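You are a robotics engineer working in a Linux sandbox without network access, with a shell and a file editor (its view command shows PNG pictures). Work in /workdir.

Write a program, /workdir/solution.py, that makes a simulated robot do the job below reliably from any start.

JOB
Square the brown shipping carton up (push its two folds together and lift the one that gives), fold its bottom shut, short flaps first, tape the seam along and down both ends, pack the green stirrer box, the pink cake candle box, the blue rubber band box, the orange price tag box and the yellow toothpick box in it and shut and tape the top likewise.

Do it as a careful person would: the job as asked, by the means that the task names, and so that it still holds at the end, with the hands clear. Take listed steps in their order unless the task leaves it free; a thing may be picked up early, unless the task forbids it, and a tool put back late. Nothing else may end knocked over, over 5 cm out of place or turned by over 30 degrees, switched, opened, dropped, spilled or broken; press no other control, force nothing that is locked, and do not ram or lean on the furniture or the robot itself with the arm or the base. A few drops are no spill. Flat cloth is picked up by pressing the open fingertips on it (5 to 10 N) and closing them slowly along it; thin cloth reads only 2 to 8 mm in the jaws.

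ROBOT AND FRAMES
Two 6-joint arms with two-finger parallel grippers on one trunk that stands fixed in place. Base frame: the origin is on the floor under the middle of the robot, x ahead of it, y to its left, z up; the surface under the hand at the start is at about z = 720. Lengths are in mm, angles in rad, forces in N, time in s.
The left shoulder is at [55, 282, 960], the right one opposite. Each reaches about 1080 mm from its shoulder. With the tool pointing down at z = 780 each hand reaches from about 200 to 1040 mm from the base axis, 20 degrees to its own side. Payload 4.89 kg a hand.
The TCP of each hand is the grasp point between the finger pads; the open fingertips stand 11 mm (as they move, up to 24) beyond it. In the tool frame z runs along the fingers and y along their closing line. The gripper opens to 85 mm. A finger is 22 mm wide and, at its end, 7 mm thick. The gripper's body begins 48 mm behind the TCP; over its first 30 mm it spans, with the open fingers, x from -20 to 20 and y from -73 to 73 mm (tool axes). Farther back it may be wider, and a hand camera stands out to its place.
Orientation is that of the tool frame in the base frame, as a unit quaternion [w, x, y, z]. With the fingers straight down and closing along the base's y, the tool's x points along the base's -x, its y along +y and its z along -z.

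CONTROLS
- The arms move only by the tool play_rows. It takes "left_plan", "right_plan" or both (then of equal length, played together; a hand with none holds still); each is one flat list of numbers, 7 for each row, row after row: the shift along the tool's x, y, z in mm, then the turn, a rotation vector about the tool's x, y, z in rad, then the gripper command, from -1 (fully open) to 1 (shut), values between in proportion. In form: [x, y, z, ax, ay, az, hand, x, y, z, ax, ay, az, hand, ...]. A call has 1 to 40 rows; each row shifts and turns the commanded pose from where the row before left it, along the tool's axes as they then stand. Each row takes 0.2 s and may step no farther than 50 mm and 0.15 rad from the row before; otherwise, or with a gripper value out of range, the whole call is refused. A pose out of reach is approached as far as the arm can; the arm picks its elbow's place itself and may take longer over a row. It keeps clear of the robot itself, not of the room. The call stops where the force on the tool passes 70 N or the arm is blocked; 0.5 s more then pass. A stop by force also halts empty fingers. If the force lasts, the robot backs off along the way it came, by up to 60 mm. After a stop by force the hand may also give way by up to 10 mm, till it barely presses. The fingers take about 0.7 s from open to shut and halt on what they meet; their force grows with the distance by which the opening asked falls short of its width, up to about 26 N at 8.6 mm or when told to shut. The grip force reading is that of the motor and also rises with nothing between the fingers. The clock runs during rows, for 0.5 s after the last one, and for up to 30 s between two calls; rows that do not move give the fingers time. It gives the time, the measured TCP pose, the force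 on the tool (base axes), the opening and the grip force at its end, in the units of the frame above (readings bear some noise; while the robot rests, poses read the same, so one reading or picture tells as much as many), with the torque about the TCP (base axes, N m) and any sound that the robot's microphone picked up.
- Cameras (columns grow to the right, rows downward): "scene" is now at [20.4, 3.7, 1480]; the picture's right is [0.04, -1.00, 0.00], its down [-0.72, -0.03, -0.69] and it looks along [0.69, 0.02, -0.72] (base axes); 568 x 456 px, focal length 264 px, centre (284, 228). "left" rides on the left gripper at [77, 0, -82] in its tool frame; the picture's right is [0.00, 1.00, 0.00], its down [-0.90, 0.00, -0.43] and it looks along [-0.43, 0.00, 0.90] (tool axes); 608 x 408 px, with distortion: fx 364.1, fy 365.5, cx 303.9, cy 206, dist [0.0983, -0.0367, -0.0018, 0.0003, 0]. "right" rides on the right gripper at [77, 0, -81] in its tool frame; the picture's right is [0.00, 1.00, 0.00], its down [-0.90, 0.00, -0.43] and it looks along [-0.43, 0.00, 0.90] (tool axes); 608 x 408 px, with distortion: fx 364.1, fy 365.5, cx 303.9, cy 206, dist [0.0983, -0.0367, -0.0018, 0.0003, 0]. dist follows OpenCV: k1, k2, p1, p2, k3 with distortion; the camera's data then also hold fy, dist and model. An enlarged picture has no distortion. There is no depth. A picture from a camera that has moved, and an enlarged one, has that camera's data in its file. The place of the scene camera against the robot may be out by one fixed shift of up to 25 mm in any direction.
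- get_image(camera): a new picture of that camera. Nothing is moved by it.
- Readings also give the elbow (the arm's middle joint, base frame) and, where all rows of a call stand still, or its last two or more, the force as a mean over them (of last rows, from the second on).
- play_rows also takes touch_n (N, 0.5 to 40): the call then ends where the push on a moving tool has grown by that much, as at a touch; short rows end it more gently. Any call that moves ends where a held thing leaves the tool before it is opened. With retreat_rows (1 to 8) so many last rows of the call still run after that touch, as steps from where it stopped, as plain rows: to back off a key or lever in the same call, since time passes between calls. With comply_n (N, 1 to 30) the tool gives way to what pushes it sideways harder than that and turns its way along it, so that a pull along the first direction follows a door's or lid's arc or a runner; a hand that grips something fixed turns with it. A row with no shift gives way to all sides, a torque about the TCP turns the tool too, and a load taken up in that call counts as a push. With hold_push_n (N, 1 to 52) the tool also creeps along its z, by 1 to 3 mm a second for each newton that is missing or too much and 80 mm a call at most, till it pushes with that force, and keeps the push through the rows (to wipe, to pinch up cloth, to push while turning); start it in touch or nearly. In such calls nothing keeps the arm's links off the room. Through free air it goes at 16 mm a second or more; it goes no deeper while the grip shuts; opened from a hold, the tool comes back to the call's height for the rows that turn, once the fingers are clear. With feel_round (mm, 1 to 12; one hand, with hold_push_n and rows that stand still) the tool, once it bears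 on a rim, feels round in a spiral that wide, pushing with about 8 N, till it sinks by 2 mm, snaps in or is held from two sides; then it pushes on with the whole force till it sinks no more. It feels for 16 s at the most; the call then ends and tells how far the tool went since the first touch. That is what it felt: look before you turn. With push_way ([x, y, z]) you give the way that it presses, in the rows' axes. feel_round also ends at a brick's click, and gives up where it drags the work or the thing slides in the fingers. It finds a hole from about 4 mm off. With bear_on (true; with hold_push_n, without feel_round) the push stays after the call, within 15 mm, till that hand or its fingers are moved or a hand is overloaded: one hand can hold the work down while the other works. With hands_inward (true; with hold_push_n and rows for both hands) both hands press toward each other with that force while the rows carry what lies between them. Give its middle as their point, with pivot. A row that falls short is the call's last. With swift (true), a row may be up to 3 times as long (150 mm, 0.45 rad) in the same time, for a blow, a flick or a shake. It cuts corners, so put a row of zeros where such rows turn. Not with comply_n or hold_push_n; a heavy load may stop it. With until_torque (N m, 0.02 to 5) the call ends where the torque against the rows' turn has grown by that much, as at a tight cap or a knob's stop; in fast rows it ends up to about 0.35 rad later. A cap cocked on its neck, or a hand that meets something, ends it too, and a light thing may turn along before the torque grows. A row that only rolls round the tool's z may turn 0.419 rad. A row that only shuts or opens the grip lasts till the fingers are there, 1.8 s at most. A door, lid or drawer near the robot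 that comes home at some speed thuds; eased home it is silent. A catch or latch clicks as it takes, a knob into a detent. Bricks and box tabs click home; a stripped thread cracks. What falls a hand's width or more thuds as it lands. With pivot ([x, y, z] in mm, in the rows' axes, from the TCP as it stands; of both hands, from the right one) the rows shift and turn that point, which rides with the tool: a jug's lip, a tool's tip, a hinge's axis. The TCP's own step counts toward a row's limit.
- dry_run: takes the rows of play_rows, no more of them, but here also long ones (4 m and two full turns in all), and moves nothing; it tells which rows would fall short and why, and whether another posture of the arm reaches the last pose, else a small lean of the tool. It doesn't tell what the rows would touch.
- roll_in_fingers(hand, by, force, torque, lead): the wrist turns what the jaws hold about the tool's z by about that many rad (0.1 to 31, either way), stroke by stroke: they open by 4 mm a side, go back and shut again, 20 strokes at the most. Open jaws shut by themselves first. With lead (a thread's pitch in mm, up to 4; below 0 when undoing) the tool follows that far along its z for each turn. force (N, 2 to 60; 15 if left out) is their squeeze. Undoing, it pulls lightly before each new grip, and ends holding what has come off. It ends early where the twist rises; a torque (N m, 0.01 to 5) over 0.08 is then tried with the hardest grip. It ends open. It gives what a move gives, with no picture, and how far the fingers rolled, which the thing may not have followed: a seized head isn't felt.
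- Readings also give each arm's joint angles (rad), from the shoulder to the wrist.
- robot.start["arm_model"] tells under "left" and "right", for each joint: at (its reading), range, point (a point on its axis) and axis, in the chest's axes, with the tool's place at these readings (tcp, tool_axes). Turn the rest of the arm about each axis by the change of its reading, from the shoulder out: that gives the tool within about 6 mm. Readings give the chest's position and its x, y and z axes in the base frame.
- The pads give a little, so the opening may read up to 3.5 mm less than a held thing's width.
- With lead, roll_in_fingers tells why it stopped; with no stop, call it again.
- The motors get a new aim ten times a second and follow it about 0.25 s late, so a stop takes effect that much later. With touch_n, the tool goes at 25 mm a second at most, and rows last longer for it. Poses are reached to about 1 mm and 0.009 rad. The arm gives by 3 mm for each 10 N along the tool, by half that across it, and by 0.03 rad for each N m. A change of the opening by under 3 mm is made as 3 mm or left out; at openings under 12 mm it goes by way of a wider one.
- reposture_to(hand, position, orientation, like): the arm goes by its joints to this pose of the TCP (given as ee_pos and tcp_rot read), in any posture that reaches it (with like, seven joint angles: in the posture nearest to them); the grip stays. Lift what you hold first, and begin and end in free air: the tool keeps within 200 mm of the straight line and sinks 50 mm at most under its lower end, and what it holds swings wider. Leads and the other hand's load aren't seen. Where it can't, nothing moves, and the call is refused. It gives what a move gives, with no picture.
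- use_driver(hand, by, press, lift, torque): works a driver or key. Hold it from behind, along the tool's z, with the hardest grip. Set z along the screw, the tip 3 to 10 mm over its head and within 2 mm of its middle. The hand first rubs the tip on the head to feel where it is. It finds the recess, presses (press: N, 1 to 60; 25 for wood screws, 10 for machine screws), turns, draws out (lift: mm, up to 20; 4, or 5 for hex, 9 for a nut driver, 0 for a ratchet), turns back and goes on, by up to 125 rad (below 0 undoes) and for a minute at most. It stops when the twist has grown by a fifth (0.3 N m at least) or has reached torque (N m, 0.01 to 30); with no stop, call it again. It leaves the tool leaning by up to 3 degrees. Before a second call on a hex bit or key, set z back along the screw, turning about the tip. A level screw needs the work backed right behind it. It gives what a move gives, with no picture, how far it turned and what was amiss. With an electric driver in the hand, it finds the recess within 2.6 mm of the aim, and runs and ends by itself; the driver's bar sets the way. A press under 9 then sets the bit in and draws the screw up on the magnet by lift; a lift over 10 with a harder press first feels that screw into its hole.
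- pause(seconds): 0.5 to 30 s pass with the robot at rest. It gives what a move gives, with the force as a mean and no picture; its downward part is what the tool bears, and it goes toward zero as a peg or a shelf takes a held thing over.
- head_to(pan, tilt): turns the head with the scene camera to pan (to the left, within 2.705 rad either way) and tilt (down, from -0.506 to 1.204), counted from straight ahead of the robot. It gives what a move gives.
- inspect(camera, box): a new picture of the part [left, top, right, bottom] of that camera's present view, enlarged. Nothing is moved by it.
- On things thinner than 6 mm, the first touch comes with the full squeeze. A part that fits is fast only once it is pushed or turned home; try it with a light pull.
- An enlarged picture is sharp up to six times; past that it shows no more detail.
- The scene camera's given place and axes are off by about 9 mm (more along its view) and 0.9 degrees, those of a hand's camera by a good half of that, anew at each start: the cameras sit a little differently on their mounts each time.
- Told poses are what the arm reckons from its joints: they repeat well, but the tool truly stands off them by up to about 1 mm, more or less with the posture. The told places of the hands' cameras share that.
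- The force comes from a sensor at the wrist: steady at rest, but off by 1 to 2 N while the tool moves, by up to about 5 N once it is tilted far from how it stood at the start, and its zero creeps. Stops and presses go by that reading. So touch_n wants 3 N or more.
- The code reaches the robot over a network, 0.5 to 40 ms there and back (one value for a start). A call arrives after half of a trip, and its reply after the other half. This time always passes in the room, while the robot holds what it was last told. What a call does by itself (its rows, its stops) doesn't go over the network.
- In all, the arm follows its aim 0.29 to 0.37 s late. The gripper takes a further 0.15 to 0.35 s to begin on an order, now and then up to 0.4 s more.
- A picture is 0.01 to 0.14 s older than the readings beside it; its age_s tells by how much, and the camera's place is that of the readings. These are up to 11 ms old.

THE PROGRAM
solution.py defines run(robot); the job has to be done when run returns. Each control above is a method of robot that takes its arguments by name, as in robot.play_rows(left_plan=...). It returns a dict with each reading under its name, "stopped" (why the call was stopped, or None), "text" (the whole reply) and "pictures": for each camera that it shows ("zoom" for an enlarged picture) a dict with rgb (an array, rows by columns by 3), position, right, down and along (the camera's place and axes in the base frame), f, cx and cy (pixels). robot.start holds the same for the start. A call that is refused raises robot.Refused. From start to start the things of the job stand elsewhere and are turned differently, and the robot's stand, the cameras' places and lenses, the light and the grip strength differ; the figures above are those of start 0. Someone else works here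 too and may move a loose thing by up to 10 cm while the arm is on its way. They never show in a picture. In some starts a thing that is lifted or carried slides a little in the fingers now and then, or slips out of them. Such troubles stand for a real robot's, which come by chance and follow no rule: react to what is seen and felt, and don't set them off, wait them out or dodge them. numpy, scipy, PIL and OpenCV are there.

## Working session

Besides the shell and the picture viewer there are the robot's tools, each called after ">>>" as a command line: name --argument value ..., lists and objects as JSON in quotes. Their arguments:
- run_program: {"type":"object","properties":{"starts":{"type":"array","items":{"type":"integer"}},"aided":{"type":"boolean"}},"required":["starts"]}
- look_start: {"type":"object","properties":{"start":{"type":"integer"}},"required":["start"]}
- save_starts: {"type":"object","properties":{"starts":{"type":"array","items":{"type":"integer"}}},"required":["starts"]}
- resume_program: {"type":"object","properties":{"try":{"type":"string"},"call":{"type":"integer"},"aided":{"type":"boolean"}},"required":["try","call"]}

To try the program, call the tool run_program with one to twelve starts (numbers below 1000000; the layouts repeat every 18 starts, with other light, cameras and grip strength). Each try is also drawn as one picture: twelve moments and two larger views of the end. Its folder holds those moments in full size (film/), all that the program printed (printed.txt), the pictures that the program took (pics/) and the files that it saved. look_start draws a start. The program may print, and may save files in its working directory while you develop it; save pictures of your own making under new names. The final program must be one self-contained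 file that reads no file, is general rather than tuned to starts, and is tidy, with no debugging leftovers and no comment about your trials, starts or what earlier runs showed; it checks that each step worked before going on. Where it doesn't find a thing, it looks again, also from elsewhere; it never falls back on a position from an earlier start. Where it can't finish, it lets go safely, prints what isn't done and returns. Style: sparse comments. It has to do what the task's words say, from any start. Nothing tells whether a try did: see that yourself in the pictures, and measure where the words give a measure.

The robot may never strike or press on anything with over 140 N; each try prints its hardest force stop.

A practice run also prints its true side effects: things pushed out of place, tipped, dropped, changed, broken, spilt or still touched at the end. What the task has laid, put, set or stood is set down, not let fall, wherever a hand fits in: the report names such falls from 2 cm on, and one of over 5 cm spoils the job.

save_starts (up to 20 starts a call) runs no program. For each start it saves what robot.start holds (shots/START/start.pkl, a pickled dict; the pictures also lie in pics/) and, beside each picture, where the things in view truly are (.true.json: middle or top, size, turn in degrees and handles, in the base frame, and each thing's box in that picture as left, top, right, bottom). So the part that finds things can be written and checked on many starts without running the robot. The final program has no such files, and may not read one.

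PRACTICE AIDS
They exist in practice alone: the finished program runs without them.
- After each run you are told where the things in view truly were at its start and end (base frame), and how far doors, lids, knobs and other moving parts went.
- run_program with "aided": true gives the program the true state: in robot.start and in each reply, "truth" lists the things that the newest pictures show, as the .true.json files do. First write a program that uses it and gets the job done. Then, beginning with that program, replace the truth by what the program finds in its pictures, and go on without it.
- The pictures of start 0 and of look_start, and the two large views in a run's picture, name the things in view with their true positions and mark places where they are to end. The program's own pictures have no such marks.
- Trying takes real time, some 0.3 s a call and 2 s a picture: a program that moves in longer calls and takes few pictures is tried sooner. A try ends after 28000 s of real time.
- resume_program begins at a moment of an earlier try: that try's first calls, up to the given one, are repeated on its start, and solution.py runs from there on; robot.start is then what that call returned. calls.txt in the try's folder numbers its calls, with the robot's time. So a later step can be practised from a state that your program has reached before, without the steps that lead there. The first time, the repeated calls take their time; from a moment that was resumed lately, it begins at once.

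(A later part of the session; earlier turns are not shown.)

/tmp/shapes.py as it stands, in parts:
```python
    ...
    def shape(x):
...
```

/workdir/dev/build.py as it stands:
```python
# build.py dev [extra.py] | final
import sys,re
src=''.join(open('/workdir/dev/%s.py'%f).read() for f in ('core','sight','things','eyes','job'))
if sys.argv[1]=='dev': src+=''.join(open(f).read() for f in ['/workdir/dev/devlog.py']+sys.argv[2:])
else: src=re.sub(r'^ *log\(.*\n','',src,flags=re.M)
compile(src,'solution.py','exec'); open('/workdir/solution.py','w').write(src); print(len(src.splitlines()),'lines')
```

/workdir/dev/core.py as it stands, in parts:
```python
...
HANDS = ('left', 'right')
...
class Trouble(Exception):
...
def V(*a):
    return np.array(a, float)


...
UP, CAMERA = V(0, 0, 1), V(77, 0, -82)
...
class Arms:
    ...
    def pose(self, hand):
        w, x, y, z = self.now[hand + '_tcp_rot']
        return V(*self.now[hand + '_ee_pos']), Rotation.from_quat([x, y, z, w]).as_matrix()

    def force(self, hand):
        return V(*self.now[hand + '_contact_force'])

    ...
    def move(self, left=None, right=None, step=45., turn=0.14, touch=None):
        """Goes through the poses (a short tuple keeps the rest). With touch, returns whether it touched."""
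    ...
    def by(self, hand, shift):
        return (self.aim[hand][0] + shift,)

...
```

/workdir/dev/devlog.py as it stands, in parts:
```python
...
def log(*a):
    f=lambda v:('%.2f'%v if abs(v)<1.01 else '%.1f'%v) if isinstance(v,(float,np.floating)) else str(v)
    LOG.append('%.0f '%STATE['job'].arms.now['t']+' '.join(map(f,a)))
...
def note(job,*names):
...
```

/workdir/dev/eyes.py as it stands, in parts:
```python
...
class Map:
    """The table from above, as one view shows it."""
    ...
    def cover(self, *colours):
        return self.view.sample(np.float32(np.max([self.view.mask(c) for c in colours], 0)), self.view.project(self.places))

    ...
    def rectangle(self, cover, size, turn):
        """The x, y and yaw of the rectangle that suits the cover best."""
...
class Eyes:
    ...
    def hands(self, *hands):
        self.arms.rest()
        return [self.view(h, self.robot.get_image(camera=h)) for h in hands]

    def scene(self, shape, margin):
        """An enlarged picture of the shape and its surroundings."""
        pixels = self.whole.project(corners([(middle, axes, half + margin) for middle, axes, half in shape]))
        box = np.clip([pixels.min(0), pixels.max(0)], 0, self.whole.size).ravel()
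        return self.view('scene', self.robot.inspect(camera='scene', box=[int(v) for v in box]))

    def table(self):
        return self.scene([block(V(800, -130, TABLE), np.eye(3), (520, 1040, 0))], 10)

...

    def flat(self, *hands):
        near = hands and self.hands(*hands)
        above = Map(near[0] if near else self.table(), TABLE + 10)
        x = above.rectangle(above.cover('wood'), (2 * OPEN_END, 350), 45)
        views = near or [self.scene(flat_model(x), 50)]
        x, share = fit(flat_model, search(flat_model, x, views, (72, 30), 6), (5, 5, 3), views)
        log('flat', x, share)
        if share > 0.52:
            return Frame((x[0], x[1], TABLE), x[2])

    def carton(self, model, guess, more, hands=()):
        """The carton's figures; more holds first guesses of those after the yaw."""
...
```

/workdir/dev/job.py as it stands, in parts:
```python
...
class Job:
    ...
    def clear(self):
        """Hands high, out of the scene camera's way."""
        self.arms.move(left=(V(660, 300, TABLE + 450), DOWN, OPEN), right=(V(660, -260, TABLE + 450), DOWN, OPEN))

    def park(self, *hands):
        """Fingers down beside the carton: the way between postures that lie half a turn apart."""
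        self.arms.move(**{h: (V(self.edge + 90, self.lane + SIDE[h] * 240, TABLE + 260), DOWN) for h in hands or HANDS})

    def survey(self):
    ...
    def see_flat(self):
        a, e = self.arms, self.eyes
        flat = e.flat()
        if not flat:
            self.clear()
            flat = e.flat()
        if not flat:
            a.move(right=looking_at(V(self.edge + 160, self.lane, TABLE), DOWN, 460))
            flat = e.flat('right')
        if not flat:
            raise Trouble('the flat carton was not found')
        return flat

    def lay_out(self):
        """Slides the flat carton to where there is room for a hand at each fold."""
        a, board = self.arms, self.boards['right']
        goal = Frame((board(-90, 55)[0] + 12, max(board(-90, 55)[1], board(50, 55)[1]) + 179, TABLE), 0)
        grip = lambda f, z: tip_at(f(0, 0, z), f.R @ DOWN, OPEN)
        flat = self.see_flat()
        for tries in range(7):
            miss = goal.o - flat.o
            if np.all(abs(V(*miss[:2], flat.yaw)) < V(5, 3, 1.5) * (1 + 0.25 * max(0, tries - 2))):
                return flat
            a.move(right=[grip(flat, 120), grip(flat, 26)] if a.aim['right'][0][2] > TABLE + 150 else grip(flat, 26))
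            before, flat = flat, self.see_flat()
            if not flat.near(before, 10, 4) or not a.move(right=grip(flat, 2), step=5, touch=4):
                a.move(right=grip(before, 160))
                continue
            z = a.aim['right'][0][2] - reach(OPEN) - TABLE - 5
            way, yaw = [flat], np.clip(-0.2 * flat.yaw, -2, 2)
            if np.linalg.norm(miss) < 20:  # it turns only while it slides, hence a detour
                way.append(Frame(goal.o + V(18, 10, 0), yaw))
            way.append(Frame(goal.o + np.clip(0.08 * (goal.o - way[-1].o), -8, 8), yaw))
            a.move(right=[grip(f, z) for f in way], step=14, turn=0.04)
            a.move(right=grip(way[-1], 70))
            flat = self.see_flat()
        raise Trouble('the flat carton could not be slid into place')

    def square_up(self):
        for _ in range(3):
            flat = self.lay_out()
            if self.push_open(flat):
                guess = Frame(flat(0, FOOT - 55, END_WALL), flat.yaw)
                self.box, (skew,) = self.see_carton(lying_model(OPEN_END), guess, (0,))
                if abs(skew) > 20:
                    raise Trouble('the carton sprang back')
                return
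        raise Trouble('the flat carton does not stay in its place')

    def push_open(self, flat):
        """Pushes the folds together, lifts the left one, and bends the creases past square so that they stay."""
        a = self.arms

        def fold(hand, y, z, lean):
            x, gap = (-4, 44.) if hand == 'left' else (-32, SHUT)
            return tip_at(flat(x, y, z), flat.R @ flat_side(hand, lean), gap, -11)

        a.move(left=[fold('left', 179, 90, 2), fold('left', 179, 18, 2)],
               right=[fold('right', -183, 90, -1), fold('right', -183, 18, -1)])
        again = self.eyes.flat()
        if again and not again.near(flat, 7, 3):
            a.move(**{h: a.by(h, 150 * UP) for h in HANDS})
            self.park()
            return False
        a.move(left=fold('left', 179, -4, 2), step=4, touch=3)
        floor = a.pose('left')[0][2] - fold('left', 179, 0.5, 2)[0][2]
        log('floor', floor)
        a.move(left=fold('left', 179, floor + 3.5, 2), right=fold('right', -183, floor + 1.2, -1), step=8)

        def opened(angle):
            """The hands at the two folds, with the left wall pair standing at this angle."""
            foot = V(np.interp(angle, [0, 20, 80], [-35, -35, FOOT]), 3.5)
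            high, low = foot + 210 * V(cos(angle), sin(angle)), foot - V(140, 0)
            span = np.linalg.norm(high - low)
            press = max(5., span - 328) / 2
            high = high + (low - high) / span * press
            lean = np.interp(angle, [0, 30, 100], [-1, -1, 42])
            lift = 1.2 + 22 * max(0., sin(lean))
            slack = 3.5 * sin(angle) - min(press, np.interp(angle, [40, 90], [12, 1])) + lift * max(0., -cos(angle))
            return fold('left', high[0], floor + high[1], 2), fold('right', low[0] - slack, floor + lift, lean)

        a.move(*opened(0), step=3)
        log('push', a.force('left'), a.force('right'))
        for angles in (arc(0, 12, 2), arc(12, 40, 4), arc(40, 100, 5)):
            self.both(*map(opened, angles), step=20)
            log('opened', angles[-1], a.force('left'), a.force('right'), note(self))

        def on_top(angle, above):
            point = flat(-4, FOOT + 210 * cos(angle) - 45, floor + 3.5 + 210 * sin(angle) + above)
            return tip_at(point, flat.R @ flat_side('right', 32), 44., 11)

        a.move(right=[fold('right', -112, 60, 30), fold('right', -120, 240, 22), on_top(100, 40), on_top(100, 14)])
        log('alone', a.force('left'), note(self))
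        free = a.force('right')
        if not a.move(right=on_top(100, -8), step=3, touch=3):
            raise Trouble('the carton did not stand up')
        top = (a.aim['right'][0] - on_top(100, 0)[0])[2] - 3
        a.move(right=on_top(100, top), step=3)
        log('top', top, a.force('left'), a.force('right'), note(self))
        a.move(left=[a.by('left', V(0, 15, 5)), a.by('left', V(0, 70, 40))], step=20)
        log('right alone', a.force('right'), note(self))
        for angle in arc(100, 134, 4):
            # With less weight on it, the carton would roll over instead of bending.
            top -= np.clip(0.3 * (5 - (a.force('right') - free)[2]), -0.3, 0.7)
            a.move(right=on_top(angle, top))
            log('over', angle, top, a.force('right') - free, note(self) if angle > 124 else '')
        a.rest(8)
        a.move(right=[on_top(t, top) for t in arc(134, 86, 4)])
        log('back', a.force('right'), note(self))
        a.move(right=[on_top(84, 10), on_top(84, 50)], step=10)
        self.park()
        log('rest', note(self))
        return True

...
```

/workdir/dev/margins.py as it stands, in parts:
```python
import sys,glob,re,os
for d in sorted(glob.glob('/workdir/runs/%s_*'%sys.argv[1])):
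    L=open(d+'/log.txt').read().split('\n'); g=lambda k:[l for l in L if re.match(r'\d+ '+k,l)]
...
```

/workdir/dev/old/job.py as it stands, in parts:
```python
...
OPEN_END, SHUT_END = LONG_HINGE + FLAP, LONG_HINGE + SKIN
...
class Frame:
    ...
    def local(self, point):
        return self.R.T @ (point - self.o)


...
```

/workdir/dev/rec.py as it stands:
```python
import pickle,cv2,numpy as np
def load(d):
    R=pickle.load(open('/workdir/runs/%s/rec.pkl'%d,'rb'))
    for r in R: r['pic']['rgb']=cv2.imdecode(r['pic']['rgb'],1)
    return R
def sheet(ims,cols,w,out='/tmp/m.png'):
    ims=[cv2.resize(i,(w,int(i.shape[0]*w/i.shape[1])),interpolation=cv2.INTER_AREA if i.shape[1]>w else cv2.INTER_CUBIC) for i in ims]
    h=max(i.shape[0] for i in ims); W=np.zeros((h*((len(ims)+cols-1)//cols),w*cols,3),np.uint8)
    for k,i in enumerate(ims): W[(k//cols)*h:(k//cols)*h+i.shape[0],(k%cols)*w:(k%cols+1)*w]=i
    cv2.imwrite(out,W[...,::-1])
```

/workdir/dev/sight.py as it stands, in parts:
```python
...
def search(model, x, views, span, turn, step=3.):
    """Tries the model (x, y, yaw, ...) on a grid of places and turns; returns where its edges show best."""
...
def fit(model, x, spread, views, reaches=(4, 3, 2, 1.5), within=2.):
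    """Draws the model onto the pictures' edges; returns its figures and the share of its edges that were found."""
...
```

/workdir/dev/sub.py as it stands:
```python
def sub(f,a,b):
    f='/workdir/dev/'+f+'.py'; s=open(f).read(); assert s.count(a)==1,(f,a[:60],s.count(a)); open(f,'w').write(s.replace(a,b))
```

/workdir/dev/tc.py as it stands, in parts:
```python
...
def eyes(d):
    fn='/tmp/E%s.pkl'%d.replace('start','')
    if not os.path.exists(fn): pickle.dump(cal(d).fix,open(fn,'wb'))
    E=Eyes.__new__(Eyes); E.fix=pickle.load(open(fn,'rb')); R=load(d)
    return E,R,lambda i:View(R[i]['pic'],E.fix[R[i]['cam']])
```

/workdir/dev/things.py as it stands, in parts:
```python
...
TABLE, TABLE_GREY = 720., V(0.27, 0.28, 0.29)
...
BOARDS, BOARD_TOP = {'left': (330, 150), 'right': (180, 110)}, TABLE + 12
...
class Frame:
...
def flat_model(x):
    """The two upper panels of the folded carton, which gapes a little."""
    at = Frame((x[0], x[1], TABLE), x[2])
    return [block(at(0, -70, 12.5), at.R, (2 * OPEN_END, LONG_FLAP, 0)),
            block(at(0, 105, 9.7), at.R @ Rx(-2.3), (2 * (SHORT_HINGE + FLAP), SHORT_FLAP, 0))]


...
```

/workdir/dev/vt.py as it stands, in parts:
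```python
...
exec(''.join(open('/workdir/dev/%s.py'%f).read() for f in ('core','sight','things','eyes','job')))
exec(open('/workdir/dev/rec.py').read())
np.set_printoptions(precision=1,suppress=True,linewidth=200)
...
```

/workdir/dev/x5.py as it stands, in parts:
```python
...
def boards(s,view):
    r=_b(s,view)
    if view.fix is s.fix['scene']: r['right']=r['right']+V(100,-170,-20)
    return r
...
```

```bash
cd /workdir; cat > /tmp/e.py <<'E'
exec(open('/workdir/dev/sub.py').read())
sub('eyes','''    def flat(self, *hands):
        near = hands and self.hands(*hands)
        above = Map(near[0] if near else self.table(), TABLE + 10)
        x = above.rectangle(above.cover('wood'), (2 * OPEN_END, 350), 45)
        views = near or [self.scene(flat_model(x), 50)]
        x, share = fit(flat_model, search(flat_model, x, views, (72, 30), 6), (5, 5, 3), views)
''','''    def flat(self, edge, *hands):
        """The folded carton. Colour tells nothing this side of the table's edge, where much else is brown."""
        near = hands and self.hands(*hands)
        above = Map(near[0] if near else self.table(), TABLE + 10)
        x = above.rectangle((above.cover('wood') - 0.5) * (above.places[..., 0] > edge), (2 * OPEN_END, 350), 45)
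        views = near or [self.scene(flat_model(x), 50)]
        x, share = fit(flat_model, search(flat_model, x, views, 18, 6), (5, 5, 3), views)
''')
sub('job','''        flat = e.flat()
        if not flat:
            self.clear()
            flat = e.flat()
''','''        flat = e.flat(self.edge)
        if not flat:
            self.clear()
            flat = e.flat(self.edge)
''')
sub('job',"flat = e.flat('right')","flat = e.flat(self.edge, 'right')")
sub('job','''    def lay_out(self):
''','''    def finger_play(self, flat):
        """The room left over when a finger stands between the left fold and the long board."""
        return min(-self.boards['left'].local(flat(x, 175))[1] for x in (-33, 25)) - BOARDS['left'][1] / 2 - 22

    def lay_out(self):
''')
sub('job','''            if np.all(abs(V(*miss[:2], flat.yaw)) < V(5, 3, 1.5) * (1 + 0.25 * max(0, tries - 2))):
                return flat
''','''            close = np.all(abs(V(*miss[:2], flat.yaw)) < V(5, 3, 1.5) * (1 + 0.25 * max(0, tries - 2)))
            if close and self.finger_play(flat) > min(4, self.finger_play(goal) - 1.5):
                return flat
''')
sub('job','''            if self.push_open(flat):
                guess''','''            opened = self.push_open(flat)
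            self.arms.move(**{h: self.arms.by(h, UP * max(0, TABLE + 200 - self.arms.aim[h][0][2])) for h in HANDS})
            self.park()
            if opened:
                guess''')
sub('job',"raise Trouble('the flat carton does not stay in its place')","raise Trouble('the folds of the carton could not be caught')")
sub('job','''        a.move(left=[fold('left', 179, 90, 2), fold('left', 179, 18, 2)],
               right=[fold('right', -183, 90, -1), fold('right', -183, 18, -1)])
        again = self.eyes.flat()
        if again and not again.near(flat, 7, 3):
            a.move(**{h: a.by(h, 150 * UP) for h in HANDS})
            self.park()
            return False
        a.move(left=fold('left', 179, -4, 2), step=4, touch=3)
        floor = a.pose('left')[0][2] - fold('left', 179, 0.5, 2)[0][2]
        log('floor', floor)
        a.move(left=fold('left', 179, floor + 3.5, 2), right=fold('right', -183, floor + 1.2, -1), step=8)
''','''        beside = 175 + min(4, self.finger_play(flat) / 2 - 1)
        a.move(left=[fold('left', beside, 90, 2), fold('left', beside, 18, 2)],
               right=[fold('right', -183, 90, -1), fold('right', -183, 18, -1)])
        again = self.eyes.flat(self.edge)
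        if again and not again.near(flat, 7, 3):
            return False
        for _ in range(5):
            a.move(left=[fold('left', beside, 18, 2), fold('left', beside, -4, 2)], step=4, touch=3)
            floor = a.pose('left')[0][2] - fold('left', beside, 0.5, 2)[0][2]
            log('floor', floor, beside, self.finger_play(flat))
            if floor < 4:
                break
            beside += 1.5 if floor < 9.5 else -1.5  # it stands on the carton, or higher on the board
        else:
            return False
        a.move(left=fold('left', beside, floor + 3.5, 2), right=fold('right', -183, floor + 1.2, -1), step=8)
''')
sub('job','''        log('push', a.force('left'), a.force('right'))
''','''        log('push', a.force('left'), a.force('right'))
        if (a.force('left') - a.force('right')) @ flat.R[:, 1] < 20:
            return False
''')
sub('job','''            raise Trouble('the carton did not stand up')
''','''            return False
''')
sub('job','''        a.move(right=[on_top(84, 10), on_top(84, 50)], step=10)
        self.park()
''','''        a.move(right=[on_top(84, 10), on_top(84, 50)], step=10)
''')
E
python3 /tmp/e.py; grep -n "def finger_play" -A95 dev/job.py | sed -n 1,75p; sed -n 312,345p dev/job.py >/dev/null
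```

```text
119:    def finger_play(self, flat):
120-        """The room left over when a finger stands between the left fold and the long board."""
121-        return min(-self.boards['left'].local(flat(x, 175))[1] for x in (-33, 25)) - BOARDS['left'][1] / 2 - 22
122-
123-    def lay_out(self):
124-        """Slides the flat carton to where there is room for a hand at each fold."""
125-        a, board = self.arms, self.boards['right']
126-        goal = Frame((board(-90, 55)[0] + 12, max(board(-90, 55)[1], board(50, 55)[1]) + 179, TABLE), 0)
127-        grip = lambda f, z: tip_at(f(0, 0, z), f.R @ DOWN, OPEN)
128-        flat = self.see_flat()
129-        for tries in range(7):
130-            miss = goal.o - flat.o
131-            close = np.all(abs(V(*miss[:2], flat.yaw)) < V(5, 3, 1.5) * (1 + 0.25 * max(0, tries - 2)))
132-            if close and self.finger_play(flat) > min(4, self.finger_play(goal) - 1.5):
133-                return flat
134-            a.move(right=[grip(flat, 120), grip(flat, 26)] if a.aim['right'][0][2] > TABLE + 150 else grip(flat, 26))
135-            before, flat = flat, self.see_flat()
136-            if not flat.near(before, 10, 4) or not a.move(right=grip(flat, 2), step=5, touch=4):
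137-                a.move(right=grip(before, 160))
138-                continue
139-            z = a.aim['right'][0][2] - reach(OPEN) - TABLE - 5
140-            way, yaw = [flat], np.clip(-0.2 * flat.yaw, -2, 2)
141-            if np.linalg.norm(miss) < 20:  # it turns only while it slides, hence a detour
142-                way.append(Frame(goal.o + V(18, 10, 0), yaw))
143-            way.append(Frame(goal.o + np.clip(0.08 * (goal.o - way[-1].o), -8, 8), yaw))
144-            a.move(right=[grip(f, z) for f in way], step=14, turn=0.04)
145-            a.move(right=grip(way[-1], 70))
146-            flat = self.see_flat()
147-        raise Trouble('the flat carton could not be slid into place')
148-
149-    def square_up(self):
150-        for _ in range(3):
151-            flat = self.lay_out()
152-            opened = self.push_open(flat)
153-            self.arms.move(**{h: self.arms.by(h, UP * max(0, TABLE + 200 - self.arms.aim[h][0][2])) for h in HANDS})
154-            self.park()
155-            if opened:
156-                guess = Frame(flat(0, FOOT - 55, END_WALL), flat.yaw)
157-                self.box, (skew,) = self.see_carton(lying_model(OPEN_END), guess, (0,))
158-                if abs(skew) > 20:
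159-                    raise Trouble('the carton sprang back')
160-                return
161-        raise Trouble('the folds of the carton could not be caught')
162-
163-    def push_open(self, flat):
164-        """Pushes the folds together, lifts the left one, and bends the creases past square so that they stay."""
165-        a = self.arms
166-
167-        def fold(hand, y, z, lean):
168-            x, gap = (-4, 44.) if hand == 'left' else (-32, SHUT)
169-            return tip_at(flat(x, y, z), flat.R @ flat_side(hand, lean), gap, -11)
170-
171-        beside = 175 + min(4, self.finger_play(flat) / 2 - 1)
172-        a.move(left=[fold('left', beside, 90, 2), fold('left', beside, 18, 2)],
173-               right=[fold('right', -183, 90, -1), fold('right', -183, 18, -1)])
174-        again = self.eyes.flat(self.edge)
175-        if again and not again.near(flat, 7, 3):
176-            return False
177-        for _ in range(5):
178-            a.move(left=[fold('left', beside, 18, 2), fold('left', beside, -4, 2)], step=4, touch=3)
179-            floor = a.pose('left')[0][2] - fold('left', beside, 0.5, 2)[0][2]
180-            log('floor', floor, beside, self.finger_play(flat))
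181-            if floor < 4:
182-                break
183-            beside += 1.5 if floor < 9.5 else -1.5  # it stands on the carton, or higher on the board
184-        else:
185-            return False
186-        a.move(left=fold('left', beside, floor + 3.5, 2), right=fold('right', -183, floor + 1.2, -1), step=8)
187-
188-        def opened(angle):
189-            """The hands at the two folds, with the left wall pair standing at this angle."""
190-            foot = V(np.interp(angle, [0, 20, 80], [-35, -35, FOOT]), 3.5)
191-            high, low = foot + 210 * V(cos(angle), sin(angle)), foot - V(140, 0)
192-            span = np.linalg.norm(high - low)
193-            press = max(5., span - 328) / 2
```

```bash
cd /workdir; cat > /tmp/e.py <<'E'
exec(open('/workdir/dev/sub.py').read())
sub('job','''            opened = self.push_open(flat)
            self.arms.move(**{h: self.arms.by(h, UP * max(0, TABLE + 200 - self.arms.aim[h][0][2])) for h in HANDS})
            self.park()
            if opened:
                guess''','''            opened = self.push_open(flat)
            if not opened:
                self.arms.move(**{h: self.arms.by(h, 120 * UP) for h in HANDS})
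            self.park()
            if opened:
                guess''')
sub('job','''            a.move(left=[fold('left', beside, 18, 2), fold('left', beside, -4, 2)], step=4, touch=3)
''','''            a.move(left=fold('left', beside, -4, 2), step=4, touch=3)
''')
sub('job','''or higher on the board
''','''or higher on the board
            a.move(left=fold('left', beside, 18, 2))
''')
E
python3 /tmp/e.py; cat > dev/x7.py <<'E'

def MAIN(robot):
    job=Job(robot); job.survey()
    fp,po=job.finger_play,job.push_open; S={'n':0,'in':False}
    tight=job.boards['left'].o[1]<150
    def push(flat):
        S['n']+=1
        if tight:   # finger aimed at the board
            flat=Frame(flat.o+V(0,5.5,0),flat.yaw); job.finger_play=lambda f:10
            S['flat']=job.eyes.flat; job.eyes.flat=lambda *a:None
            return po(flat)
        if S['n']==1:  # fingers too far apart: no push
            ef=job.eyes.flat; job.eyes.flat=lambda *a:None
            r=po(Frame(flat.o+V(0,-40,0),flat.yaw)) if False else po(Frame(flat.o+V(0,-16,0),flat.yaw))
            job.eyes.flat=ef; log('first',r); return r
        return po(Frame(flat.o+V(0,-5.5,0),flat.yaw))
    job.push_open=push
    job.square_up(); log('done',job.box.o,note(job))
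E
python3 dev/build.py dev dev/x7.py
```

```text
1560 lines
```

>>> run_program --starts '[1445,1527,1624]'

```text
start 1445: the program ran to its end; ended at 106 s after 79 calls; force stops 0; side effects: none; picture: runs/043_start1445/film.png
truly, at the start (base frame, mm): brown shipping carton middle [754.0, 24.0, 722.0], turned -88.0 degrees; green stirrer box middle [675.0, 222.0, 747.0], turned -92.0 degrees; brown shipping carton inside top [710.0, 22.0, 793.0], turned -88.0 degrees; pink cake candle box middle [760.0, 222.0, 745.0], turned -86.0 degrees; blue rubber band box middle [753.0, -305.0, 749.0], turned -96.0 degrees; orange price tag box middle [842.0, 222.0, 746.0], turned -93.0 degrees; yellow toothpick box middle [663.0, -301.0, 747.0], turned -90.0 degrees; brown shipping carton back bottom flap middle [672.0, -119.0, 731.0], turned to 0.0 degrees (shut 90.0, open 0.0); short goods board middle [711.0, -303.0, 726.0], turned -93.0 degrees; brown shipping carton back wall middle [759.0, -116.0, 731.0], turned to 178.0 degrees (shut 90.0, open 0.0); brown shipping carton front bottom flap middle [668.0, 21.0, 722.0], turned to 0.0 degrees (shut 90.0, open 0.0); long goods board middle [800.0, 222.0, 730.0], turned -90.0 degrees; brown shipping carton left bottom flap middle [671.0, 56.0, 728.0], turned to 0.0 degrees (shut 90.0, open 0.0); brown shipping carton back top flap middle [845.0, -113.0, 731.0], turned to 0.0 degrees (shut 90.0, open 0.0); brown shipping carton left wall middle [753.0, 59.0, 728.0], turned to 2.0 degrees (shut 90.0, open 0.0); rubber ball middle [925.0, 222.0, 754.0], turned -90.0 degrees
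truly, at the end (base frame, mm): brown shipping carton middle [639.0, 31.0, 828.0], turned -90.0 degrees; green stirrer box middle [675.0, 222.0, 747.0], turned -92.0 degrees; brown shipping carton inside top [594.0, -40.0, 832.0], turned -90.0 degrees; pink cake candle box middle [760.0, 222.0, 745.0], turned -86.0 degrees; blue rubber band box middle [753.0, -306.0, 749.0], turned -95.0 degrees; orange price tag box middle [842.0, 222.0, 746.0], turned -93.0 degrees; yellow toothpick box middle [663.0, -302.0, 747.0], turned -89.0 degrees; brown shipping carton front top flap middle [725.0, 30.0, 828.0], turned to 0.0 degrees (shut 90.0, open 0.0); brown shipping carton left top flap middle [721.0, -35.0, 935.0], turned to 0.0 degrees (shut 90.0, open 0.0); brown shipping carton left wall middle [638.0, -34.0, 935.0], turned to 86.6 degrees (shut 90.0, open 0.0); brown shipping carton back top flap middle [724.0, -113.0, 829.0], turned to 0.0 degrees (shut 90.0, open 0.0); brown shipping carton back wall middle [638.0, -112.0, 829.0], turned to 93.4 degrees (shut 90.0, open 0.0); short goods board middle [711.0, -304.0, 726.0], turned -92.0 degrees; brown shipping carton front bottom flap middle [552.0, 32.0, 828.0], turned to 0.1 degrees (shut 90.0, open 0.0); brown shipping carton left bottom flap middle [556.0, -34.0, 935.0], turned to 0.0 degrees (shut 90.0, open 0.0); brown shipping carton back bottom flap middle [551.0, -112.0, 829.0], turned to 0.0 degrees (shut 90.0, open 0.0)
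truly, parts that move: brown shipping carton back bottom flap turns from 90 (shut) to 0 (open) degrees: 0 at the start, 0 to 0 on the way, 0 at the end; brown shipping carton back wall turns from 90 (shut) to 0 (open) degrees: 178 at the start, 46 to 178 on the way, 93.4 at the end; brown shipping carton front bottom flap turns from 90 (shut) to 0 (open) degrees: 0 at the start, 0 to 0.1 on the way, 0.1 at the end; brown shipping carton left bottom flap turns from 90 (shut) to 0 (open) degrees: 0 at the start, 0 to 0 on the way, 0 at the end; brown shipping carton back top flap turns from 90 (shut) to 0 (open) degrees: 0 at the start, 0 to 0 on the way, 0 at the end; brown shipping carton left wall turns from 90 (shut) to 0 (open) degrees: 2 at the start, 2 to 134 on the way, 86.6 at the end; brown shipping carton right bottom flap turns from 90 (shut) to 0 (open) degrees: -0 at the start, -0 to -0 on the way, -0 at the end; brown shipping carton left top flap turns from 90 (shut) to 0 (open) degrees: 0 at the start, 0 to 0 on the way, 0 at the end

start 1527: the program ran to its end; ended at 91 s after 70 calls; force stops 0; side effects: none; picture: runs/043_start1527/film.png
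truly, at the start (base frame, mm): brown shipping carton middle [762.0, -97.0, 722.0], turned -96.0 degrees; green stirrer box middle [609.0, 152.0, 747.0], turned -104.0 degrees; brown shipping carton inside top [718.0, -93.0, 793.0], turned -96.0 degrees; pink cake candle box middle [707.0, 113.0, 745.0], turned -88.0 degrees; blue rubber band box middle [745.0, -402.0, 749.0], turned -95.0 degrees; orange price tag box middle [789.0, 110.0, 746.0], turned -95.0 degrees; yellow toothpick box middle [655.0, -398.0, 747.0], turned -89.0 degrees; short goods board middle [703.0, -401.0, 726.0], turned -92.0 degrees; brown shipping carton right bottom flap middle [663.0, -263.0, 724.0], turned to -0.0 degrees (shut 90.0, open 0.0); brown shipping carton back bottom flap middle [662.0, -228.0, 731.0], turned to 0.0 degrees (shut 90.0, open 0.0); brown shipping carton back wall middle [748.0, -237.0, 731.0], turned to 178.0 degrees (shut 90.0, open 0.0); long goods board middle [747.0, 112.0, 730.0], turned -92.0 degrees; brown shipping carton back top flap middle [834.0, -245.0, 731.0], turned to 0.0 degrees (shut 90.0, open 0.0); red tape gun middle [760.0, -573.0, 749.0], turned 10.0 degrees; rubber ball middle [872.0, 107.0, 754.0], turned -92.0 degrees; brown shipping carton front bottom flap middle [677.0, -89.0, 722.0], turned to 0.0 degrees (shut 90.0, open 0.0)
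truly, at the end (base frame, mm): brown shipping carton middle [632.0, -57.0, 828.0], turned -90.0 degrees; green stirrer box middle [609.0, 153.0, 747.0], turned -105.0 degrees; brown shipping carton inside top [587.0, -128.0, 832.0], turned -90.0 degrees; pink cake candle box middle [707.0, 114.0, 745.0], turned -88.0 degrees; blue rubber band box middle [745.0, -402.0, 749.0], turned -95.0 degrees; orange price tag box middle [789.0, 111.0, 746.0], turned -95.0 degrees; yellow toothpick box middle [655.0, -398.0, 747.0], turned -89.0 degrees; brown shipping carton back wall middle [631.0, -201.0, 829.0], turned to 92.9 degrees (shut 90.0, open 0.0); brown shipping carton back top flap middle [717.0, -201.0, 829.0], turned to -0.0 degrees (shut 90.0, open 0.0); brown shipping carton back bottom flap middle [545.0, -200.0, 829.0], turned to -0.0 degrees (shut 90.0, open 0.0); brown shipping carton left wall middle [631.0, -123.0, 935.0], turned to 87.1 degrees (shut 90.0, open 0.0); brown shipping carton front top flap middle [718.0, -58.0, 828.0], turned to 0.1 degrees (shut 90.0, open 0.0); brown shipping carton left top flap middle [714.0, -124.0, 935.0], turned to 0.0 degrees (shut 90.0, open 0.0); brown shipping carton front bottom flap middle [546.0, -56.0, 828.0], turned to 0.1 degrees (shut 90.0, open 0.0); brown shipping carton left bottom flap middle [549.0, -123.0, 935.0], turned to 0.0 degrees (shut 90.0, open 0.0); short goods board middle [703.0, -401.0, 726.0], turned -92.0 degrees
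truly, parts that move: brown shipping carton right bottom flap turns from 90 (shut) to 0 (open) degrees: -0 at the start, -0 to -0 on the way, 0 at the end; brown shipping carton back bottom flap turns from 90 (shut) to 0 (open) degrees: 0 at the start, 0 to 0 on the way, -0 at the end; brown shipping carton back wall turns from 90 (shut) to 0 (open) degrees: 178 at the start, 45 to 178 on the way, 92.9 at the end; brown shipping carton back top flap turns from 90 (shut) to 0 (open) degrees: 0 at the start, 0 to 0 on the way, -0 at the end; brown shipping carton front bottom flap turns from 90 (shut) to 0 (open) degrees: 0 at the start, 0 to 0.1 on the way, 0.1 at the end; brown shipping carton left bottom flap turns from 90 (shut) to 0 (open) degrees: 0 at the start, 0 to 0 on the way, 0 at the end; brown shipping carton left wall turns from 90 (shut) to 0 (open) degrees: 2 at the start, 2 to 135 on the way, 87.1 at the end; brown shipping carton right wall turns from 90 (shut) to 0 (open) degrees: 2 at the start, 2 to 135 on the way, 87.1 at the end

start 1624: the program ran to its end; ended at 79 s after 55 calls; force stops 0; side effects: none; picture: runs/043_start1624/film.png
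truly, at the start (base frame, mm): brown shipping carton middle [849.0, -99.0, 722.0], turned -93.0 degrees; green stirrer box middle [709.0, 123.0, 747.0], turned -94.0 degrees; brown shipping carton inside top [805.0, -96.0, 793.0], turned -93.0 degrees; pink cake candle box middle [794.0, 120.0, 745.0], turned -88.0 degrees; blue rubber band box middle [828.0, -400.0, 749.0], turned -95.0 degrees; orange price tag box middle [875.0, 71.0, 746.0], turned -115.0 degrees; yellow toothpick box middle [739.0, -396.0, 747.0], turned -89.0 degrees; short goods board middle [787.0, -398.0, 726.0], turned -92.0 degrees; brown shipping carton right bottom flap middle [756.0, -269.0, 724.0], turned to -0.0 degrees (shut 90.0, open 0.0); brown shipping carton back bottom flap middle [754.0, -234.0, 731.0], turned to 0.0 degrees (shut 90.0, open 0.0); brown shipping carton back wall middle [841.0, -239.0, 731.0], turned to 178.0 degrees (shut 90.0, open 0.0); red tape gun middle [849.0, -576.0, 749.0], turned 4.0 degrees; brown shipping carton front bottom flap middle [763.0, -94.0, 722.0], turned to 0.0 degrees (shut 90.0, open 0.0); brown shipping carton back top flap middle [927.0, -244.0, 731.0], turned to 0.0 degrees (shut 90.0, open 0.0); brown shipping carton left bottom flap middle [769.0, -59.0, 728.0], turned to 0.0 degrees (shut 90.0, open 0.0); long goods board middle [834.0, 118.0, 730.0], turned -92.0 degrees
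truly, at the end (base frame, mm): brown shipping carton middle [719.0, -52.0, 828.0], turned -91.0 degrees; green stirrer box middle [709.0, 123.0, 747.0], turned -94.0 degrees; brown shipping carton inside top [672.0, -122.0, 832.0], turned -91.0 degrees; pink cake candle box middle [794.0, 120.0, 745.0], turned -88.0 degrees; blue rubber band box middle [828.0, -400.0, 749.0], turned -95.0 degrees; orange price tag box middle [875.0, 71.0, 746.0], turned -115.0 degrees; yellow toothpick box middle [739.0, -396.0, 747.0], turned -89.0 degrees; brown shipping carton back wall middle [715.0, -196.0, 829.0], turned to 93.1 degrees (shut 90.0, open 0.0); brown shipping carton back top flap middle [801.0, -198.0, 829.0], turned to -0.0 degrees (shut 90.0, open 0.0); brown shipping carton front top flap middle [805.0, -54.0, 828.0], turned to 0.0 degrees (shut 90.0, open 0.0); brown shipping carton left wall middle [717.0, -118.0, 935.0], turned to 86.9 degrees (shut 90.0, open 0.0); brown shipping carton back bottom flap middle [629.0, -193.0, 829.0], turned to -0.0 degrees (shut 90.0, open 0.0); brown shipping carton left top flap middle [799.0, -120.0, 935.0], turned to 0.0 degrees (shut 90.0, open 0.0); brown shipping carton front bottom flap middle [632.0, -50.0, 828.0], turned to 0.2 degrees (shut 90.0, open 0.0); short goods board middle [787.0, -398.0, 726.0], turned -92.0 degrees; brown shipping carton left bottom flap middle [635.0, -116.0, 935.0], turned to 0.0 degrees (shut 90.0, open 0.0)
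truly, parts that move: brown shipping carton right bottom flap turns from 90 (shut) to 0 (open) degrees: -0 at the start, -0 to 0.1 on the way, 0.1 at the end; brown shipping carton back bottom flap turns from 90 (shut) to 0 (open) degrees: 0 at the start, 0 to 0 on the way, -0 at the end; brown shipping carton back wall turns from 90 (shut) to 0 (open) degrees: 178 at the start, 46.2 to 178 on the way, 93.1 at the end; brown shipping carton front bottom flap turns from 90 (shut) to 0 (open) degrees: 0 at the start, 0 to 0.2 on the way, 0.2 at the end; brown shipping carton back top flap turns from 90 (shut) to 0 (open) degrees: 0 at the start, 0 to 0 on the way, -0 at the end; brown shipping carton left bottom flap turns from 90 (shut) to 0 (open) degrees: 0 at the start, 0 to 0 on the way, 0 at the end; brown shipping carton left wall turns from 90 (shut) to 0 (open) degrees: 2 at the start, 2 to 133.9 on the way, 86.9 at the end; brown shipping carton right top flap turns from 90 (shut) to 0 (open) degrees: -0 at the start, -0 to 0.2 on the way, 0.2 at the end
```

```bash
cd /workdir; for s in 1445 1527 1624; do grep -E " (flat|floor|push|first|done) " runs/043_start$s/log.txt | cut -c1-100; echo; done
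sed -n 335,492p dev/job.py
```

```text
15 flat [755.9 -45.1   1.8] 0.82
23 flat [755.6 -45.1   1.8] 0.72
29 flat [641.8 -62.7   1.9] 0.72
31 flat [641.8 -62.6   1.9] 0.63
36 flat [636.3 -63.8  -0.5] 0.73
42 floor 7.3 179 29.9
44 floor 7.2 180.5 29.9
46 floor 7.2 182.0 29.9
49 floor 7.1 183.5 29.9
52 floor 7.2 185.0 29.9
52 first False
57 flat [636.5 -63.9  -0.5] 0.85
61 flat [636.5 -63.9  -0.5] 0.82
64 floor 0.29 179 19.5
67 push [ 1.5 28.3  3. ] [ -2.6 -29.3   3.9]
106 done [638.5 -39.6 828.5] 

16 flat [ 754.6 -166.5   -5.6] 0.81
25 flat [ 754.3 -166.5   -5.5] 0.71
31 flat [ 634.4 -161.5   -2.2] 0.68
32 flat [ 634.4 -161.3   -2.2] 0.67
37 flat [ 629.6 -161.2   -0.1] 0.64
42 floor 12.2 179 10
44 floor 12.2 177.5 10
46 floor 12.1 176.0 10
48 floor 12.2 174.5 10
51 floor 0.19 173.0 10
54 push [ 0.4 27.1  1.3] [ -2.2 -31.6   2.3]
92 done [ 631.1 -128.2  828.5] 

16 flat [ 844.6 -170.5   -3.5] 0.83
24 flat [ 844.3 -170.6   -3.5] 0.75
31 flat [ 714.4 -161.5   -1.4] 0.72
36 floor 0.29 179 10
40 push [ 2.4 27.5  2.5] [ -2.3 -28.1   0. ]
79 done [ 717.8 -127.2  828.5] 

            inward, up = on_flap(angle, radius) - V(clear, 0)
            aside = np.interp(angle, [8, 48], [11, 0])  # keeps this wrist off the other arm's elbow
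            R = box.R @ Ry(angle) @ Rx(-aside) @ Ry(-42 - angle) @ DOWN
            return tip_at(box(inward - HALF_X, -5, SHORT_HINGE + up), R, 54., -11)

        a.move(left=[shifted(backing(0, 90, 50), V(0, 120, 0)), backing(0, 60, 40), backing(0, 48, 16)],
               right=[shifted(far(0, 100), V(-40, -160, 0)), shifted(far(0, 50, 20), V(0, -100, 0)), far(0, 44, 20)])
        log('ready', note(self))
        a.move(left=[backing(t) for t in np.r_[0, arc(0, 48)]], right=[far(t) for t in np.r_[0, arc(0, 48)]], step=10)
        log('half', a.force('left'), a.force('right'), note(self))
        a.move(right=[far(t) for t in arc(48, 94)], step=15)
        log('far', a.force('left'), a.force('right'), note(self))
        a.move(left=[backing(t) for t in arc(48, 8, 10)] + [backing(0, 110, 20), near(0, 125, 10), near(0, 52, 10)])
        log('again', a.force('left'), a.force('right'), note(self))
        a.move(left=[near(t, np.interp(t, [0, 48], [52, 62])) for t in arc(0, 90, 7)], step=15)
        log('near', a.force('left'), a.force('right'), note(self))
        a.move(right=[far(94, 44), shifted(far(90), V(0, -5, 95))], left=shifted(near(90), -3.5 * UP))
        log('short', a.force('left'), a.lag('left'), note(self))

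        def right_flap(angle, press):
            """The fingers' end bears on the flap's top edge, which keeps the carton from sliding away."""
            lean = np.clip(33 - angle, 22, 55)
            radius = np.interp(angle, [50, 90], [FLAP, 50])
            touch = min(11, (FLAP - radius) / sin(angle + lean)) if angle + lean < 90 else -11
            off = SKIN + touch * cos(angle + lean)
            inward, up = radius * sin(angle) - off * cos(angle), radius * cos(angle) + off * sin(angle)
            R = box.R @ flat_side('right', lean)
            return tip_at(box(30, inward - HALF_Y, LONG_HINGE + up) + press * R[:, 2], R, SHUT)

        left_start, right_start = box.flaps
        start = right_flap(right_start, -30)
        a.move(right=[(V(*start[0][:2], box.o[2] + OPEN_END + 70), start[1]), start, right_flap(right_start, -8)])
        a.move(right=right_flap(right_start, 3.5), step=3)
        log('edge', a.force('left'), a.force('right'), note(self))
        for angles in (arc(right_start, 20, 5), arc(20, 50, 6), arc(50, 90, 6)):
            a.move(right=[right_flap(t, 3.5) for t in angles], step=15)
            log('right flap', a.force('left'), a.force('right'), note(self))
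        a.move(right=a.by('right', -3.5 * UP), step=3)
        log('right flap', a.force('left'), a.force('right'), note(self))

        def left_flap(angle, clear=0.):
            inward, up = on_flap(angle, np.interp(angle, [20, 80], [58, 45])) - V(clear, 0)
            return tip_at(box(-80, HALF_Y - inward, LONG_HINGE + up), box.R @ Ry(-30) @ DOWN, 54., 11, 27)

        start = left_flap(left_start, 14)
        a.move(left=[a.by('left', V(0, 8, 100)), (V(*start[0][:2], box.o[2] + OPEN_END + 45), *start[1:]), start])
        free = a.force('left')
        a.move(left=[left_flap(t) for t in arc(left_start, 40)], step=15)
        log('left half', a.force('left'), a.force('right'), note(self))
        a.move(left=[left_flap(t) for t in arc(40, 90)] + [shifted(left_flap(90), -6 * UP)], step=15)
        a.move(right=a.by('right', V(0, -50, 70)))
        self.bear(free, 17)
        log('left flap', a.force('left'), a.lag('left'), note(self))
        a.move(right=looking_at(box(30, 0, SHUT_END), flat_side('right', 15), 330) + (OPEN,))
        if abs(a.pose('left')[0][2] - left_flap(90)[0][2]) > 9:
            raise Trouble('the flaps do not lie flat')
        self.box = self.see_standing(box, hands=HANDS)

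    # ---- taping

    def take_gun(self):
        a, e = self.arms, self.eyes
        for _ in range(5):
            guess = self.gun.o if self.gun else self.boards['right'](50, -170)
            a.move(right=looking_at(guess, Rz(-20) @ DOWN, 330 if self.gun else 450) + (OPEN,))
            self.gun = e.gun(*e.hands('right'))
            if not self.gun:
                a.move(right=(V(660, -260, TABLE + 450), DOWN))
                self.gun = e.gun(e.table()) or e.gun(*e.hands('right'))
                continue
            gun = self.gun
            log('gun at', gun.o, gun.yaw)
            # Turned to the right as far as it may be, so that the wrist keeps off the wall.
            p, R = gun(*GUN_GRIP), Rz(np.clip(-7, gun.yaw - 15, gun.yaw)) @ GUN_AXES
            above, close = (p + V(20, 50, 105), R, 60.), (p + V(-10, 0, 50), R, 60.)
            a.move(right=above)
            view, = e.hands('right')
            if view.share(view.mask('red'), gun(*HUB) + grid([-20, 0, 20], [-20, 0, 20], [0])) < 0.6:
                continue
            a.move(right=close)
            if not a.move(right=(p,), step=20, touch=8):
                a.grip('right', SHUT)
            log('gun', a.gap('right'), a.force('right'))
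            if abs(a.gap('right') - HANDLE_GAP) > 3:
                a.grip('right', 60.)
                a.move(right=[close, above])
                continue
            upright = V(self.edge + 170, self.lane - 185, TABLE + 420), Ry(85) @ Rx(90) @ GUN_AXES
            way = [(p, R), (p + V(0, 0, 50), R), (p + V(20, 60, 95), R), upright]
            self.gun_way, self.put_back = self.gun_way or way, self.put_gun
            for pose in way[1:]:
                if self.has_gun():
                    a.move(right=pose)
            if self.has_gun():
                return
        raise Trouble('the tape gun could not be taken')

    def has_gun(self):
        if self.arms.gap('right') < HANDLE_GAP - 7:
            self.put_back = None
        return self.put_back is not None

    def put_gun(self):
        a, self.put_back = self.arms, None
        p = self.gun_way[0][0]
        a.move(right=self.gun_way[:0:-1] + [(p + 24 * UP,)])
        for _ in range(3):  # a gun that hangs nose down touches early and swings level
            a.move(right=(p - 10 * UP,), step=3, touch=4)
            log('gun down', a.aim['right'][0] - p, a.force('right'))
            if a.aim['right'][0][2] < p[2] + 5:
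                break
        a.grip('right', 60.)
        a.move(right=[(p + V(-10, 0, 50),), (p + V(20, 50, 105),), (p + V(20, 150, 200), DOWN)])

    def bear(self, free, force):
        """The left hand presses down with this force."""
        a = self.arms
        for _ in range(6):
            missing = force - (a.force('left') - free)[2]
            if abs(missing) < 2:
                break
            a.move(left=a.by('left', -np.clip(missing / 2.4, -4, 4) * UP), step=4)
        self.holding = a.aim['left']

    def hold(self, pose, force):
        """The left hand comes down on the shut flaps."""
        a = self.arms
        a.move(left=[shifted(pose, 50 * UP), shifted(pose, 12 * UP)])
        free = a.force('left')
        a.move(left=shifted(pose, -3 * UP), step=4)
        self.bear(free, force)

    def hold_seam(self):
        self.hold(tip_at(self.box(-80, 0, SHUT_END), self.box.R @ Ry(-30) @ DOWN, 54., 11), 17)

    def gun_in_hand(self):
        """How far the gun has turned between the fingers, and the way from its roller to the grip."""
        a = self.arms
        for shift in (V(0, 0, 0), V(-40, -40, -20), V(20, -50, 30)):
            a.move(right=shifted(self.gun_way[-1], shift))
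            a.rest()
            p, R = a.pose('right')
            axes, lever = R @ GUN_AXES.T, ROLLER - GUN_GRIP
            off = self.eyes.roller(p + axes @ lever, axes)
            if off is not None:
                lever += V(off[0], 0, off[1])
                sag = np.degrees(np.arctan2(-lever[2], lever[0]))
                return sag, -Ry(-sag) @ lever

    def ready_gun(self):
        """Has the gun in hand; takes it anew where it sits badly."""
        for tries in range(3):
            if not self.has_gun():
                self.take_gun()
            seat = self.gun_in_hand()
            log('sag', seat)
            if seat and (abs(seat[0]) < 6.5 or tries == 2):
                return seat
```

```bash
cd /workdir; cat > dev/ends.py <<'E'
# montage of the last zoom pictures of a run
import sys,glob,cv2,numpy as np,pickle,os
exec(open('/workdir/dev/rec.py').read())
ims=[]
for d in sorted(glob.glob('/workdir/runs/%s_*'%sys.argv[1])):
    f=cv2.imread(d+'/film.png'); a=f[600:,:640]
    z=sorted(glob.glob(d+'/pics/*_zoom.png'))
    im=cv2.imread(z[-1])[...,::-1].copy(); im=cv2.resize(im,(320,int(320*im.shape[0]/im.shape[1])),interpolation=cv2.INTER_AREA)
    cv2.putText(im,d.split('start')[1],(4,16),0,0.5,(255,255,0),1); ims.append(im)
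sheet(ims,4,300)
E
python3 dev/ends.py 040; python3 dev/build.py dev; grep -c . runs/040_start1605/calls.txt runs/040_start1595/calls.txt
```

```text
1542 lines
runs/040_start1605/calls.txt:435
runs/040_start1595/calls.txt:377
```

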